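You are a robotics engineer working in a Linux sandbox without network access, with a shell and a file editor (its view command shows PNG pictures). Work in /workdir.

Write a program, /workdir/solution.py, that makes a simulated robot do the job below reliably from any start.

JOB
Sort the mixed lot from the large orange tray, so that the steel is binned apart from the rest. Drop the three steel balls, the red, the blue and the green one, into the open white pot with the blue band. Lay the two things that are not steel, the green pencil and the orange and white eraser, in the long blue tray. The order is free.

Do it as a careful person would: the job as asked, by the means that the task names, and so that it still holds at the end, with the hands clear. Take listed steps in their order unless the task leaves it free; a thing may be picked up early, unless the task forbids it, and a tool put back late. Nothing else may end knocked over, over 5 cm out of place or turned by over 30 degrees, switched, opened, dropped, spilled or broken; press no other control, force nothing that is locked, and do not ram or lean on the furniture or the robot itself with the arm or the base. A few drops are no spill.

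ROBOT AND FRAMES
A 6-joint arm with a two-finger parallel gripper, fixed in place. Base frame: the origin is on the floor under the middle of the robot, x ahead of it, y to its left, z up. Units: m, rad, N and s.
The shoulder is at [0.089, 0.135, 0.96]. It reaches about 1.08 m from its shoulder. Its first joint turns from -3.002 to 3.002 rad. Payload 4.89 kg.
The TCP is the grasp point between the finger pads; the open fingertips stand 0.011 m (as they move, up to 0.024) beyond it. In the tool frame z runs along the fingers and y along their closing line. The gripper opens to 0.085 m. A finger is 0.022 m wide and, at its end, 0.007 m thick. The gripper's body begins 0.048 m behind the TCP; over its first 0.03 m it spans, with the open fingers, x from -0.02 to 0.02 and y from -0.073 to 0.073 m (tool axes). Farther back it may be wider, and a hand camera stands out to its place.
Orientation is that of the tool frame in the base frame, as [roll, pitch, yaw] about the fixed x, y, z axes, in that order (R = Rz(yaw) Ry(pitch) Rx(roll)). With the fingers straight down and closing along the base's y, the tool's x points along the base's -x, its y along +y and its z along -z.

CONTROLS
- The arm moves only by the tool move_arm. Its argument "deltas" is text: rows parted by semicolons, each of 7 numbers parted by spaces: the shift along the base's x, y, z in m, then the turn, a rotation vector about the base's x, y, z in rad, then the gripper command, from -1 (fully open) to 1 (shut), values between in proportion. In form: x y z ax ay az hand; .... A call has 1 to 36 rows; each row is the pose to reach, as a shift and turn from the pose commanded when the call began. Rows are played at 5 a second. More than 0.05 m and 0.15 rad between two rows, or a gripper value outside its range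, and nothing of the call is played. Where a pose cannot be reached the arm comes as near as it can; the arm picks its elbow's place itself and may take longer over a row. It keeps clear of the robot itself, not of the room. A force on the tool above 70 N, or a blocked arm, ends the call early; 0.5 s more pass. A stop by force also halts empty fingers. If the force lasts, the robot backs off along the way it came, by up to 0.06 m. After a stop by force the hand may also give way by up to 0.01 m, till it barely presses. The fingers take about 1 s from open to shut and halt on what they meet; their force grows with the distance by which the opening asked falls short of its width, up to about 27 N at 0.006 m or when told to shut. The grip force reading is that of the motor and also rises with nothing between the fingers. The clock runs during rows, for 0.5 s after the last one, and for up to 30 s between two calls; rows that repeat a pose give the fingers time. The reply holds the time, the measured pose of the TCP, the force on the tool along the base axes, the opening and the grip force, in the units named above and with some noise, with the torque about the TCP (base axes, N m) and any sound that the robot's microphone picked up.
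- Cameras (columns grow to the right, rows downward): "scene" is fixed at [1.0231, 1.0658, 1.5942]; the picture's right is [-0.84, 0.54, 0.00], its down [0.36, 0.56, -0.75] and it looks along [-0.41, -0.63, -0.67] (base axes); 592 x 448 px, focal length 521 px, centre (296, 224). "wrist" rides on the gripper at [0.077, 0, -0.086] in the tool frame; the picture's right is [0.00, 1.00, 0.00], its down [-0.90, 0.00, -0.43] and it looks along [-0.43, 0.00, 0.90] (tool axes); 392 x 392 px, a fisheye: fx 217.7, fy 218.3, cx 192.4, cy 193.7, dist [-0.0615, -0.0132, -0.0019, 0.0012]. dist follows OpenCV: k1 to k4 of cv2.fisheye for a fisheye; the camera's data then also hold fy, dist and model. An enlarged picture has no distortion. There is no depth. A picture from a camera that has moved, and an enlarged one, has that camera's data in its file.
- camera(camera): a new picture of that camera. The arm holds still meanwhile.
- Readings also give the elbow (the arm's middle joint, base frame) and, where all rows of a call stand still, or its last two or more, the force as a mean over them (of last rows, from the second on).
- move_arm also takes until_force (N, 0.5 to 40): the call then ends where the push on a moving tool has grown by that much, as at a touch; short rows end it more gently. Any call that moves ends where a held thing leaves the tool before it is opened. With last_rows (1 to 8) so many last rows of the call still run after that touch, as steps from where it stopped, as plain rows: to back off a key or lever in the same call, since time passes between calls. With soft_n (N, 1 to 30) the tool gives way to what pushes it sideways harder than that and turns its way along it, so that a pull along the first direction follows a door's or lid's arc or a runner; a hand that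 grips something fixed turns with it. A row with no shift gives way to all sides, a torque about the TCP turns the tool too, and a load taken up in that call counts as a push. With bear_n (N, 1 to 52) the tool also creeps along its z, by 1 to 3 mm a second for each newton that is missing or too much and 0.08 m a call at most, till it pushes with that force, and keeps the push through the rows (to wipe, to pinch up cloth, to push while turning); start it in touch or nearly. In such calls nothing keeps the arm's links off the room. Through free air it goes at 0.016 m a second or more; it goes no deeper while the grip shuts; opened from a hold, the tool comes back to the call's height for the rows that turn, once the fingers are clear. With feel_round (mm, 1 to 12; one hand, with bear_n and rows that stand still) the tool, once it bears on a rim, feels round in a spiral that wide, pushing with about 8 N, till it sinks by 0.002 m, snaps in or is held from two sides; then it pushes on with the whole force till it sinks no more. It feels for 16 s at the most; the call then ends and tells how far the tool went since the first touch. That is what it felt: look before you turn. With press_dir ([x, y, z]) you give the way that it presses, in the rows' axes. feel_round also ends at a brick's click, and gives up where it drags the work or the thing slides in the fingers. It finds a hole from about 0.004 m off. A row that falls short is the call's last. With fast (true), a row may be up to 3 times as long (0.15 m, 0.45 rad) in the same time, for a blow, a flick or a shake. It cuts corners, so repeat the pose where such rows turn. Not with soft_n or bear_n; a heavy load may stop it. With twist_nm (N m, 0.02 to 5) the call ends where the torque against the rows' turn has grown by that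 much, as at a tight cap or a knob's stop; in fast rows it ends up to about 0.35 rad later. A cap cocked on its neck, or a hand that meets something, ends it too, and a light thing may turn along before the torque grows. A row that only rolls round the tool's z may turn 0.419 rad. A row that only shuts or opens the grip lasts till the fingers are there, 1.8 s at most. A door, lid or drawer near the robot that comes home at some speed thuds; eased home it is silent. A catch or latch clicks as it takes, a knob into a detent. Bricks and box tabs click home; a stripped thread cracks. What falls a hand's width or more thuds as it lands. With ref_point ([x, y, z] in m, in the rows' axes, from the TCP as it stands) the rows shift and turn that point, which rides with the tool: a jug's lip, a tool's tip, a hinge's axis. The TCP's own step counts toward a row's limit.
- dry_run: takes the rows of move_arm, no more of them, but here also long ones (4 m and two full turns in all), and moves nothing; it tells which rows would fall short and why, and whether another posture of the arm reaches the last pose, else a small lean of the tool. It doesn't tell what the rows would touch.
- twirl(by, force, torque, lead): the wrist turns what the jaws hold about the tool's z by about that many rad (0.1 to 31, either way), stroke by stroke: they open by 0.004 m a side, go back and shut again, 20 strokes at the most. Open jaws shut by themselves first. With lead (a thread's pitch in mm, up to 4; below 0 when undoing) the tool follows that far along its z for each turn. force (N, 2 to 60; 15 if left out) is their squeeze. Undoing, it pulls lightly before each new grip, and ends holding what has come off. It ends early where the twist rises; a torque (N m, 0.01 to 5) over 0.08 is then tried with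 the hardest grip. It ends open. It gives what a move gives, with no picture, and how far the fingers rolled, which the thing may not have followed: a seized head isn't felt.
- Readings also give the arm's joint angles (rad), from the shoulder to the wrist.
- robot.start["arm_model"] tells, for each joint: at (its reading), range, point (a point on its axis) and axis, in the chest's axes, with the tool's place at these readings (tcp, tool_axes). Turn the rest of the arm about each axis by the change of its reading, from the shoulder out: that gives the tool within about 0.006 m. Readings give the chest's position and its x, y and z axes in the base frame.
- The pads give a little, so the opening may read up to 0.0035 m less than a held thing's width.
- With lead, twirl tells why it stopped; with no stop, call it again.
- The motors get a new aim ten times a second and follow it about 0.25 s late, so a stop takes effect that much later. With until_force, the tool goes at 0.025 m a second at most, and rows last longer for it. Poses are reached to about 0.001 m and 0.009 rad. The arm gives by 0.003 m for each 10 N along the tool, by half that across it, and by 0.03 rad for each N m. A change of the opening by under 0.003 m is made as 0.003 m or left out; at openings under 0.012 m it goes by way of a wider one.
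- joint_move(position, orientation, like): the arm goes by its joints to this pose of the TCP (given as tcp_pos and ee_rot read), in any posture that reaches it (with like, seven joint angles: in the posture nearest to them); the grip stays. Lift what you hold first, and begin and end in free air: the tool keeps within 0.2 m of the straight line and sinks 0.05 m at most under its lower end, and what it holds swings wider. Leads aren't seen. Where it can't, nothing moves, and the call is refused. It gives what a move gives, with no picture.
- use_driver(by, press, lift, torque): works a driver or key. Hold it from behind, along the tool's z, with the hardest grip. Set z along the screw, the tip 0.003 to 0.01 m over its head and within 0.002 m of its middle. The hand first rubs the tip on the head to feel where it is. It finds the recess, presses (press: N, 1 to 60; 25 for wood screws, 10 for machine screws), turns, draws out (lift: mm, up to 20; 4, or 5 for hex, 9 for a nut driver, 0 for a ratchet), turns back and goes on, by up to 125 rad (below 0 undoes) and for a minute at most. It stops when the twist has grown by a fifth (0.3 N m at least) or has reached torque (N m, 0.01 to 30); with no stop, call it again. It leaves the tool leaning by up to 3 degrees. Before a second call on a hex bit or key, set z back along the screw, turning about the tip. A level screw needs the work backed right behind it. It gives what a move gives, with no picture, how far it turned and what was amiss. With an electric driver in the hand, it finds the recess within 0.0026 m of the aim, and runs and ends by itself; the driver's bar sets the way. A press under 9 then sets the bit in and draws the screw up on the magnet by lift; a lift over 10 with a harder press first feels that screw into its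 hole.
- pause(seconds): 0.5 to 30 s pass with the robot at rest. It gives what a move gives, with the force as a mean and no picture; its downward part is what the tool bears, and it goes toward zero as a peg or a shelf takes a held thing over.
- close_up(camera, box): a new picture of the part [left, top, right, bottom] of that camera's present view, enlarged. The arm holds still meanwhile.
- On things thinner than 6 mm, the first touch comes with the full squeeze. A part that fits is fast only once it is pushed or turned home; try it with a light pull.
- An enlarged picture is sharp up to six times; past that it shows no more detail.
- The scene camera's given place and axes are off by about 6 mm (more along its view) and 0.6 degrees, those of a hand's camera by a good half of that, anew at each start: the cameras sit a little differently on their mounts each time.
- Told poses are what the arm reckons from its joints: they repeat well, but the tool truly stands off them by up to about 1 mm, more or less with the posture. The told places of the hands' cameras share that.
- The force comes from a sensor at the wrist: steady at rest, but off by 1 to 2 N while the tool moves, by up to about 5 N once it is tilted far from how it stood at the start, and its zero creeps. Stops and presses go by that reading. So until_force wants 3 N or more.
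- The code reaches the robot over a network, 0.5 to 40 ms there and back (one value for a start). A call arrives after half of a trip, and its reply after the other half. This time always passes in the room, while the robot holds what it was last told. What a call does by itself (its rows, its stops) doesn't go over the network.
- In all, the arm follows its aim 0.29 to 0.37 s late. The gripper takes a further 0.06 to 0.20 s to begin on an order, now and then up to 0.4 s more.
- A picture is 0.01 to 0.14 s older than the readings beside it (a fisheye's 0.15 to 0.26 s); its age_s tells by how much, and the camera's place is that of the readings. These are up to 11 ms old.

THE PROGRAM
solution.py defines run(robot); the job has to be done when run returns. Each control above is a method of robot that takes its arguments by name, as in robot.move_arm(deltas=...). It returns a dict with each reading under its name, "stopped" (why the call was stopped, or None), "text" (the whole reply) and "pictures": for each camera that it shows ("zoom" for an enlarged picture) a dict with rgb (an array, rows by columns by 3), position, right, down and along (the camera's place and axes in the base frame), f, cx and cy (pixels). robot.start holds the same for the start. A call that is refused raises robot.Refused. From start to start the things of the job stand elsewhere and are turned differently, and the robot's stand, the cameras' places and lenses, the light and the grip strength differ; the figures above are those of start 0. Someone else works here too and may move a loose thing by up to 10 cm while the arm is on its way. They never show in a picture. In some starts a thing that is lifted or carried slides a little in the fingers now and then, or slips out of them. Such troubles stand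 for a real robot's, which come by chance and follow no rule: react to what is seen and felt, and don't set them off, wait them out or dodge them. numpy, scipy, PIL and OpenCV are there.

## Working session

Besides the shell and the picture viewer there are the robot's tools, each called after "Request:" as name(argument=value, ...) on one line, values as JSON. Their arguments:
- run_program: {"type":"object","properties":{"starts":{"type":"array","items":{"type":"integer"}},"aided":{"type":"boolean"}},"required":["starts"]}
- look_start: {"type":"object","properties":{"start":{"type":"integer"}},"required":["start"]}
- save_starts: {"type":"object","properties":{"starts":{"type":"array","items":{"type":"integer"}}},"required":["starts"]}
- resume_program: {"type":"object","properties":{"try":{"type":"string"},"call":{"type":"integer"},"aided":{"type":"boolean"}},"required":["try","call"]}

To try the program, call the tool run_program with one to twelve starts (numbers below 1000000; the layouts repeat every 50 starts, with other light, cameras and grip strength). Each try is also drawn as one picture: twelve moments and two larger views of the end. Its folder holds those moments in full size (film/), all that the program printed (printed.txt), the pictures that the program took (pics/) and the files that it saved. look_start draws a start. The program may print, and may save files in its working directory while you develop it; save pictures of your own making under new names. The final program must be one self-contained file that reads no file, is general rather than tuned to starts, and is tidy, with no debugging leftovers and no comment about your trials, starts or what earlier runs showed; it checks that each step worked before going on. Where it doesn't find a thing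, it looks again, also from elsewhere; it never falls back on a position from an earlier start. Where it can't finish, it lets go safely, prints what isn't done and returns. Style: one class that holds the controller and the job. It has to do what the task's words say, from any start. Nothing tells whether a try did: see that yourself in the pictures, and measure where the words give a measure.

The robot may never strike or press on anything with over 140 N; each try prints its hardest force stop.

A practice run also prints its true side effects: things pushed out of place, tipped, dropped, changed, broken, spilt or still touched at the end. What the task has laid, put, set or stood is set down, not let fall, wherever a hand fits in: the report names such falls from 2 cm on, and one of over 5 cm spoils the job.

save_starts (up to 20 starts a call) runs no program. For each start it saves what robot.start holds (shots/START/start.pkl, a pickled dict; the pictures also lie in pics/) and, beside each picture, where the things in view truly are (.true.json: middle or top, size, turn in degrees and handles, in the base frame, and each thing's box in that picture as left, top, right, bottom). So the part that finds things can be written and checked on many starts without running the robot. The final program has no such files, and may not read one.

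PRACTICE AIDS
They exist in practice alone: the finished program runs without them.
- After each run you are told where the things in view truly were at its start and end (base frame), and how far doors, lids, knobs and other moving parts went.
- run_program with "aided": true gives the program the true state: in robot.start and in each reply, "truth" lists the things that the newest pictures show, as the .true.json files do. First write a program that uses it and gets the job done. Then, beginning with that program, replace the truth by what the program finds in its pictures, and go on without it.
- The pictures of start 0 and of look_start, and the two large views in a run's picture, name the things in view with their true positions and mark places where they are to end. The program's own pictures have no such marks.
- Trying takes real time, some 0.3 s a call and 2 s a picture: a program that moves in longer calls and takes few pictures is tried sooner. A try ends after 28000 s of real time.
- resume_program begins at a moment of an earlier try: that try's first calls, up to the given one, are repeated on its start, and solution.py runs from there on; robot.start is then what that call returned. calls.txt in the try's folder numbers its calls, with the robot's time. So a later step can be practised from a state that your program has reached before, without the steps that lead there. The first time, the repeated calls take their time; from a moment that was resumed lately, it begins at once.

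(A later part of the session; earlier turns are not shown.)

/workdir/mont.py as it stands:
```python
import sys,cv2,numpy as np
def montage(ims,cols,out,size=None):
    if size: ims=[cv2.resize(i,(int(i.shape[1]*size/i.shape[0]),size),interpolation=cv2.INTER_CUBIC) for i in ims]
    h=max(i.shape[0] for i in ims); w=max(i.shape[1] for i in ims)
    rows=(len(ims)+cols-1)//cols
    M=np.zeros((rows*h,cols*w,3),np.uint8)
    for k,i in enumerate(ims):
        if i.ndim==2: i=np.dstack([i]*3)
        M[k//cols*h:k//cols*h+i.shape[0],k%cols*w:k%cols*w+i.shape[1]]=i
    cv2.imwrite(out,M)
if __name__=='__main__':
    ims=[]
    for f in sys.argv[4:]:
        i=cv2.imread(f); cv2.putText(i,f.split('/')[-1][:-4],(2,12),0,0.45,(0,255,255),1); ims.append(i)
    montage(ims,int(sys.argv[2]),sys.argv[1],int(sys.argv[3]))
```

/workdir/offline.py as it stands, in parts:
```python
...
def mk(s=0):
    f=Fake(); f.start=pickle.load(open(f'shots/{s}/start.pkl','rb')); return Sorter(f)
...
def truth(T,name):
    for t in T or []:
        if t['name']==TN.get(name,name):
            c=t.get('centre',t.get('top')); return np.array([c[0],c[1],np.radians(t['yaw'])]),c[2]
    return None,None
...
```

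View /workdir/start0/pics/000_scene.png

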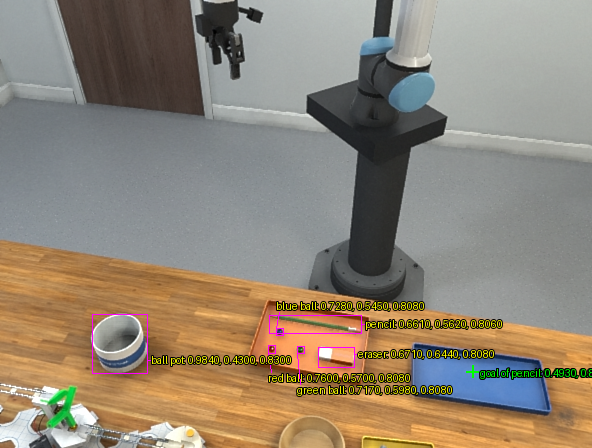

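View /workdir/start0/pics/000_wrist.png

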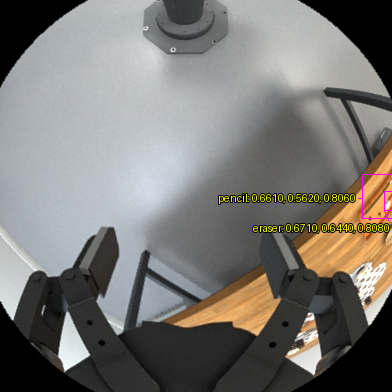

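```bash
cd /workdir && cat t1.py t4.py showlog.py && cat stats.py && cat runs/007_start58/dev.txt && ls runs/007_start58 runs && nproc
```

```text
from offline import *
R={}
for s in range(30):
    S=mk(s); v=S.make_view(S.robot.start['pictures']['scene'],False)
    T=json.load(open(f'shots/{s}/pics/000_scene.true.json'))['things']
    for n in ('orange tray','blue tray',"pot"):
        t0=time.time(); F=S.match(v,n,np.zeros(2),1.15)
        t,_=truth(T,n)
        if n=='orange tray': t=truth(T,'pencil')[0]+[0.0283,0.0283,0]
        ok=[np.linalg.norm(p[:2]-t[:2])<0.05 for _,p in F]
        R.setdefault(n,[]).append((max([f[0] for f,o in zip(F,ok) if o]+[0]),max([f[0] for f,o in zip(F,ok) if not o]+[0]),time.time()-t0))
for n,a in R.items():
    a=np.array(a); print(n,'true',np.round(a[:,0],2),'\n  false',np.round(a[:,1],2),a[:,2].max())
from offline import *
import re
M=pickle.load(open('mounts.pkl','rb'))
from collections import defaultdict
R=defaultdict(list)
names=sys.argv[1].split(',')
for d in M:
    L=pickle.load(open(d+'/log.pkl','rb')); S=mk(); S.mount=M[d]
    for k,e in enumerate(L[1:],1):
        tag=re.sub('(red|blue|green) ball','ball',e['tag'])
        if tag.startswith('lift') or tag.startswith('lost'): continue
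        v=None
        for n in names:
            t,z=truth(e['truth'],n)
            if t is None or (n in LOT and z>0.815): continue
            if v is None: v=viewof(S,e)
            c=np.array([t[0],t[1],0.808 if n!='pot' else 0.86]); ray=c-v['position']
            if np.hypot(*ray[:2])>0.16: continue
            if n in LOT and not np.isfinite(S.sample(v,'grey',c[None,None]))[0,0]: continue
            if 'zoom' in tag and 'hover' in tag and n not in e['tag']: continue
            t0=time.time(); F=S.match(v,n,t,0.15)
            err=[np.linalg.norm(p[:2]-t[:2]) for _,p in F]
            good=[f for f,x in zip(F,err) if x<0.015]; bad=[f[0] for f,x in zip(F,err) if x>0.03]
            sc,pl=best(good); l=to_local(pl,t) if good else np.full(2,np.nan)
            a=np.degrees(wrap(pl[2]-t[2],np.pi)) if good and n not in BALLS+('pot',) else 0
            R[n,tag].append((sc,max(bad+[0]),abs(l[0])*1000,abs(l[1])*1000,abs(a),time.time()-t0,f'{d[-7:]}/{k}'))
for k,a in sorted(R.items()):
    w=[x[-1] for x in a]; a=np.array([x[:-1] for x in a])
    print(f'{k[0]:11} {k[1]:21} n={len(a):2} true min {a[:,0].min():.2f} ({w[a[:,0].argmin()]}) med {np.median(a[:,0]):.2f} false {a[:,1].max():.2f} err med {np.round(np.nanmedian(a[:,2:5],0),1)} max {np.round(np.nanmax(a[:,2:5],0),1)} t {a[:,5].max():.1f}')
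import sys,pickle,cv2,re
from mont import montage
L=pickle.load(open(sys.argv[1]+'/log.pkl','rb'))
ims=[]
for k,e in enumerate(L):
    if re.search(sys.argv[2],e['tag']):
        for c,p in e['pictures'].items():
            i=p['rgb'][...,::-1].copy(); cv2.putText(i,f"{k} {e['tag']}",(2,12),0,0.45,(0,255,255),1); ims.append(i)
montage(ims,int(sys.argv[3]),'pics/a.png',int(sys.argv[4]))
import pickle,glob,json,numpy as np,cv2
def proj(v,P):
    d=P-v['position']; x,y,z=d@v['right'],d@v['down'],d@v['along']
    if v.get('model')=='fisheye':
        r=np.hypot(x,y); t=np.arctan2(r,z); k=v['dist']; s=t*(1+k[0]*t**2+k[1]*t**4+k[2]*t**6+k[3]*t**8)/r
        return np.stack([v['cx']+v['f']*s*x,v['cy']+v['fy']*s*y],-1)
    return np.stack([v['cx']+v['f']*x/z,v['cy']+v['f']*y/z],-1)
from collections import defaultdict
S=defaultdict(list)
rng=np.random.default_rng(0)
def add(key,v,c,yaw,u,w,z):
    n=40
    a=rng.uniform(*u,n); b=rng.uniform(*w,n); y=np.radians(yaw)
    P=np.stack([c[0]+a*np.cos(y)-b*np.sin(y),c[1]+a*np.sin(y)+b*np.cos(y),np.full(n,z)],1)
    q=np.round(proj(v,P)).astype(int); h,w_=v['rgb'].shape[:2]
    if (q<0).any() or (q[:,0]>=w_).any() or (q[:,1]>=h).any(): return
    S[key].append(np.median(v['rgb'][q[:,1],q[:,0]].astype(float),0))
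def do(v,T,cam):
    T={t['name']:t for t in T}
    C=lambda n:T[n].get('centre',T[n].get('top'))
    if cam=='w':
        for b in('red','green','blue'):
            if b+' ball' in T: add(cam+b,v,C(b+' ball'),0,(-.003,.003),(-.003,.003),.808)
        add(cam+'pencil',v,C('pencil'),-45,(-.05,.05),(-.001,.001),.806)
    add(cam+'white',v,C('eraser'),-45,(.017,.025),(-.004,.004),.814)
    add(cam+'sleeve',v,C('eraser'),-45,(-.025,.005),(-.008,.008),.814)
    add(cam+'otray',v,C('pencil'),-45,(-.06,.03),(.02,.05),.802)
    add(cam+'wood',v,C('pencil'),-45,(-.1,.1),(.14,.16),.8)
    if cam=='s':
        add(cam+'btray',v,C('blue rail tray'),T['blue rail tray']['yaw'],(-.07,.07),(-.02,.02),.803)
        c=np.array(C('ball pot')); d=v['position']-c; a=np.degrees(np.arctan2(d[1],d[0]))
        add(cam+'band',v,c,a,(.039,.04),(-.015,.015),.83)
        add(cam+'potin',v,c,a,(-.02,.02),(-.015,.015),.86)
for s in range(30):
    do(pickle.load(open(f'shots/{s}/start.pkl','rb'))['pictures']['scene'],json.load(open(f'shots/{s}/pics/000_scene.true.json'))['things'],'s')
for d in glob.glob('runs/00[67]*'):
    for e in pickle.load(open(d+'/log.pkl','rb')):
        if e['tag'].startswith('cal'): do(list(e['pictures'].values())[0],e['truth'],'w')
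for k,a in sorted(S.items()):
    a=np.array(a); L=np.log(a+10)
    f=lambda x:np.round(np.percentile(x,[2,50,98]),2)
    print(f'{k:8}',len(a),np.median(a,0),'rg',f(L[:,0]-L[:,1]),'gb',f(L[:,1]-L[:,2]),'max',f(a.max(1)))
pencil lean 0.00 touch [0.6257 0.5271 0.8255] z 0.8265 width 0.0073 38.1 [-0.2, -0.2, 0.6]
  lifted 0.0065 37.3
   [26.8] move: pencil [0.626 0.527 0.845] -45 -> [0.436 0.8   0.812] -22.0 tilt 166
  stop 26.8 stopped in row 18: the held thing left the tool; the commanded pose is now the measured one [0.4028 0.8161 0.8765] [0.4025651  0.81649585 0.8765    ] 0.0
  LOST pencil 0, 1.0]]
stopped in row 18: the held thing left the tool; the commanded pose is now the measured one
pencil lean 0.00 touch [0.4359 0.8    0.8372] z 0.8394 width 0.0 28.1 [-0.2, 0.5, 2.8]
  stop 39.2 stopped in row 3: the held thing left the tool; the commanded pose is now the measured one [0.4356 0.8    0.8712] [0.436 0.8   0.872] 0.0
  lifted 0.0 28.7
  LOST pencil ]
stopped in row 3: the held thing left the tool; the commanded pose is now the measured one
pencil lean 0.00 touch [0.4349 0.7998 0.8373] z 0.8393 width 0.0 27.6 [0.2, -0.1, 2.8]
  stop 51.8 stopped in row 3: the held thing left the tool; the commanded pose is now the measured one [0.4352 0.8001 0.8719] [0.435 0.8   0.872] 0.0
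  lifted 0.0 27.2
  LOST pencil ]
stopped in row 3: the held thing left the tool; the commanded pose is now the measured one
eraser lean 0.00 touch [0.6363 0.6079 0.8242] z 0.8259 width 0.0219 37.7 [0.4, 0.4, 1.9]
  lifted 0.0219 37.9
   [70.4] move: eraser [0.636 0.608 0.847] -45 -> [0.412 0.856 0.857] -12.0 tilt 5
  lay lean 0.08 [0.4112 0.854  0.8272] [0.41173303 0.85432198 0.82515224] 0.0219 [0.2, 0.2, 1.3]
red ball lean 0.00 touch [0.726 0.534 0.825] z 0.8261 width 0.0124 37.7 [0.0, -0.3, 0.7]
  lifted 0.0124 38.0
   [98.2] move: red ball [0.723 0.533 0.848] -45 -> [0.919 0.399 0.893] -57.0 tilt 9
   [101.5] move: red ball [0.919 0.399 0.893] -57 -> [0.931 0.403 0.838] -57.0 tilt 9
  drop lean 0.22 0.0124 [-0.1, -0.1, 0.4] [0.291, 1.264, 0.0, 0.353, 1.838, 1.564, 2.801] ]
blue ball lean 0.00 touch [0.6928 0.5099 0.8251] z 0.8264 width 0.0124 38.4 [0.0, 0.6, 0.1]
  lifted 0.0124 37.8
   [122.2] move: blue ball [0.692 0.509 0.848] -45 -> [0.92  0.399 0.893] -58.0 tilt 10
   [122.2] move: peg board [0.993 0.636 0.801] -45 -> [1.121 0.509 0.801] -45.0 tilt 0
   [122.2] move: peg board [1.121 0.509 0.801] -45 -> [0.993 0.636 0.801] -45.0 tilt 0
   [125.5] move: blue ball [0.92  0.399 0.893] -58 -> [0.932 0.403 0.838] -58.0 tilt 10
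   [127.2] move: red ball [0.932 0.401 0.808] -60 -> [0.914 0.384 0.808] -107.0 tilt 87
   [127.2] move: blue ball [0.932 0.403 0.838] -58 -> [0.948 0.419 0.808] -48.0 tilt 129
  drop lean 0.22 0.0124 [-0.3, -0.2, 0.7] [0.293, 1.269, 0.0, 0.344, 1.833, 1.569, 2.798] ]
green ball lean 0.00 touch [0.6819 0.5625 0.825 ] z 0.8263 width 0.0124 37.7 [0.0, 0.2, 0.3]
  lifted 0.0124 37.3
   [146.6] move: green ball [0.682 0.561 0.848] -45 -> [0.919 0.399 0.895] -61.0 tilt 8
   [146.6] move: peg board [0.993 0.636 0.801] -45 -> [1.121 0.509 0.801] -45.0 tilt 0
   [146.6] move: peg board [1.121 0.509 0.801] -45 -> [0.993 0.636 0.801] -45.0 tilt 0
   [149.9] move: green ball [0.919 0.399 0.895] -61 -> [0.932 0.402 0.84 ] -61.0 tilt 8
  drop lean 0.22 0.0124 [-0.4, -0.1, 0.4] [0.291, 1.267, 0.0, 0.347, 1.834, 1.571, 2.796] ]
runs:
002_start1
004_start0
005_start0
006_start0
007_start1
007_start10
007_start11
007_start15
007_start19
007_start24
007_start29
007_start3
007_start5
007_start58
008_start28

runs/007_start58:
calls.txt
dev.txt
film
film.png
log.pkl
pics
printed.txt
solution.py
2
```

```bash
cd /workdir && cat > lay.py <<'E'
from offline import *
for s in range(30):
    T=json.load(open(f'shots/{s}/pics/000_scene.true.json'))['things']
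    S=mk(s)
    o=truth(T,'pencil')[0][:2]+[0.0283,0.0283]; b=truth(T,'blue tray')[0]; p=truth(T,'pot')[0]
    uv=lambda q:np.round([(q[0]-q[1])/2**.5,(q[0]+q[1])/2**.5],3)
    print(s,'o',uv(o),'b',uv(b),round(np.degrees(b[2])+45),'p',uv(p),np.round(S.root,3),np.round(S.robot.start['tcp_pos'],2))
print([ (t['name'],uv(t.get('centre',t.get('top'))),t.get('size')) for t in T if 'battery' not in t['name']])
E
python3 lay.py; python3 showlog.py runs/007_start58 'cal|hover_red|pot_red|potview_red|trayview' 5 300; cat runs/007_start58/printed.txt | head -40
```

```text
0 o [0.07  0.905] b [-0.223  0.92 ] 3 p [0.392 1.   ] [0.06 0.   0.96] [0.55 0.03 1.08]
1 o [0.07  0.855] b [-0.325  0.802] 156 p [0.287 0.819] [0.06 0.   0.96] [0.16 0.61 1.09]
2 o [0.07  0.905] b [-0.231  0.877] 211 p [0.418 0.914] [0.06 0.   0.96] [0.33 0.38 1.08]
3 o [0.02  0.906] b [-0.378  0.873] 34 p [0.308 1.029] [0.06 0.   0.96] [0.32 0.46 1.12]
4 o [0.07  0.905] b [-0.225  0.925] 40 p [0.293 0.971] [0.06 0.   0.96] [0.44 0.42 1.15]
5 o [0.07  0.905] b [-0.244  0.896] 105 p [0.246 0.87 ] [ 0.06 -0.    0.96] [0.08 0.54 1.16]
6 o [0.12  0.805] b [-0.251  0.793] 194 p [0.46  0.795] [0.06 0.   0.96] [0.56 0.09 1.08]
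7 o [0.02  0.855] b [-0.396  0.805] 212 p [0.353 0.801] [0.06 0.   0.96] [0.31 0.31 1.17]
8 o [0.07  0.855] b [-0.303  0.879] 213 p [0.374 0.944] [ 0.06 -0.    0.96] [0.19 0.39 1.13]
9 o [0.07  0.855] b [-0.228  0.829] 10 p [0.407 0.789] [ 0.06 -0.    0.96] [0.55 0.19 1.15]
10 o [0.069 0.805] b [-0.298  0.775] 25 p [0.277 0.758] [0.06 0.   0.96] [0.4  0.44 1.14]
11 o [0.02  0.906] b [-0.223  0.85 ] -11 p [0.475 0.904] [0.06 0.   0.96] [0.4  0.2  1.16]
12 o [0.07  0.855] b [-0.296  0.888] 182 p [0.342 0.968] [0.06 0.   0.96] [0.18 0.53 1.12]
13 o [0.07  0.855] b [-0.333  0.848] 131 p [0.359 0.882] [ 0.06 -0.    0.96] [0.55 0.2  1.11]
14 o [0.07  0.855] b [-0.281  0.847] 83 p [0.35  0.919] [ 0.06 -0.    0.96] [0.52 0.2  1.08]
15 o [0.12  0.855] b [-0.255  0.888] 222 p [0.544 0.886] [0.06 0.   0.96] [0.41 0.18 1.15]
16 o [0.07  0.804] b [-0.265  0.841] 32 p [0.29  0.915] [ 0.06 -0.    0.96] [0.35 0.27 1.1 ]
17 o [0.07  0.804] b [-0.307  0.812] 188 p [0.45  0.902] [0.06 0.   0.96] [0.37 0.33 1.14]
18 o [0.07  0.855] b [-0.291  0.816] 114 p [0.495 0.829] [0.06 0.   0.96] [0.42 0.26 1.1 ]
19 o [0.02  0.906] b [-0.229  0.957] 191 p [0.311 0.912] [ 0.06 -0.    0.96] [0.3  0.47 1.16]
20 o [0.07  0.855] b [-0.326  0.873] -27 p [0.307 0.782] [0.06 0.   0.96] [0.37 0.26 1.14]
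21 o [0.07  0.905] b [-0.163  0.844] 183 p [0.369 0.885] [0.06 0.   0.96] [0.58 0.03 1.08]
22 o [0.07  0.804] b [-0.219  0.776] 60 p [0.459 0.78 ] [ 0.06 -0.    0.96] [0.29 0.37 1.13]
23 o [0.02  0.805] b [-0.265  0.78 ] 96 p [0.381 0.812] [0.06 0.   0.96] [0.29 0.42 1.09]
24 o [-0.08   0.705] b [-0.482  0.671] 222 p [0.282 0.814] [0.06 0.   0.96] [0.45 0.38 1.16]
25 o [0.07  0.855] b [-0.315  0.817] 39 p [0.324 0.907] [0.06 0.   0.96] [0.28 0.44 1.17]
26 o [0.07  0.855] b [-0.282  0.899] 23 p [0.452 0.892] [0.06 0.   0.96] [0.22 0.4  1.12]
27 o [0.07  0.855] b [-0.206  0.855] 109 p [0.352 0.943] [0.06 0.   0.96] [ 0.56 -0.04  1.18]
28 o [0.07  0.905] b [-0.167  0.853] 188 p [0.311 0.816] [0.06 0.   0.96] [0.29 0.38 1.09]
29 o [0.12  0.906] b [-0.274  0.85 ] 13 p [0.493 0.837] [0.06 0.   0.96] [0.25 0.43 1.11]
[('red ball', array([0.185, 0.94 ]), [0.013, 0.013, 0.013]), ('ball pot', array([0.493, 0.837]), [0.083, 0.083, 0.06]), ('blue ball', array([0.18, 0.9 ]), [0.013, 0.013, 0.013]), ('green ball', array([0.135, 0.93 ]), [0.013, 0.013, 0.013]), ('eraser', array([0.07, 0.93]), [0.062, 0.022, 0.012]), ('blue rail tray', array([-0.274,  0.85 ]), [0.214, 0.094]), ('pencil', array([0.12 , 0.865]), [0.172, 0.008, 0.008])]
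```

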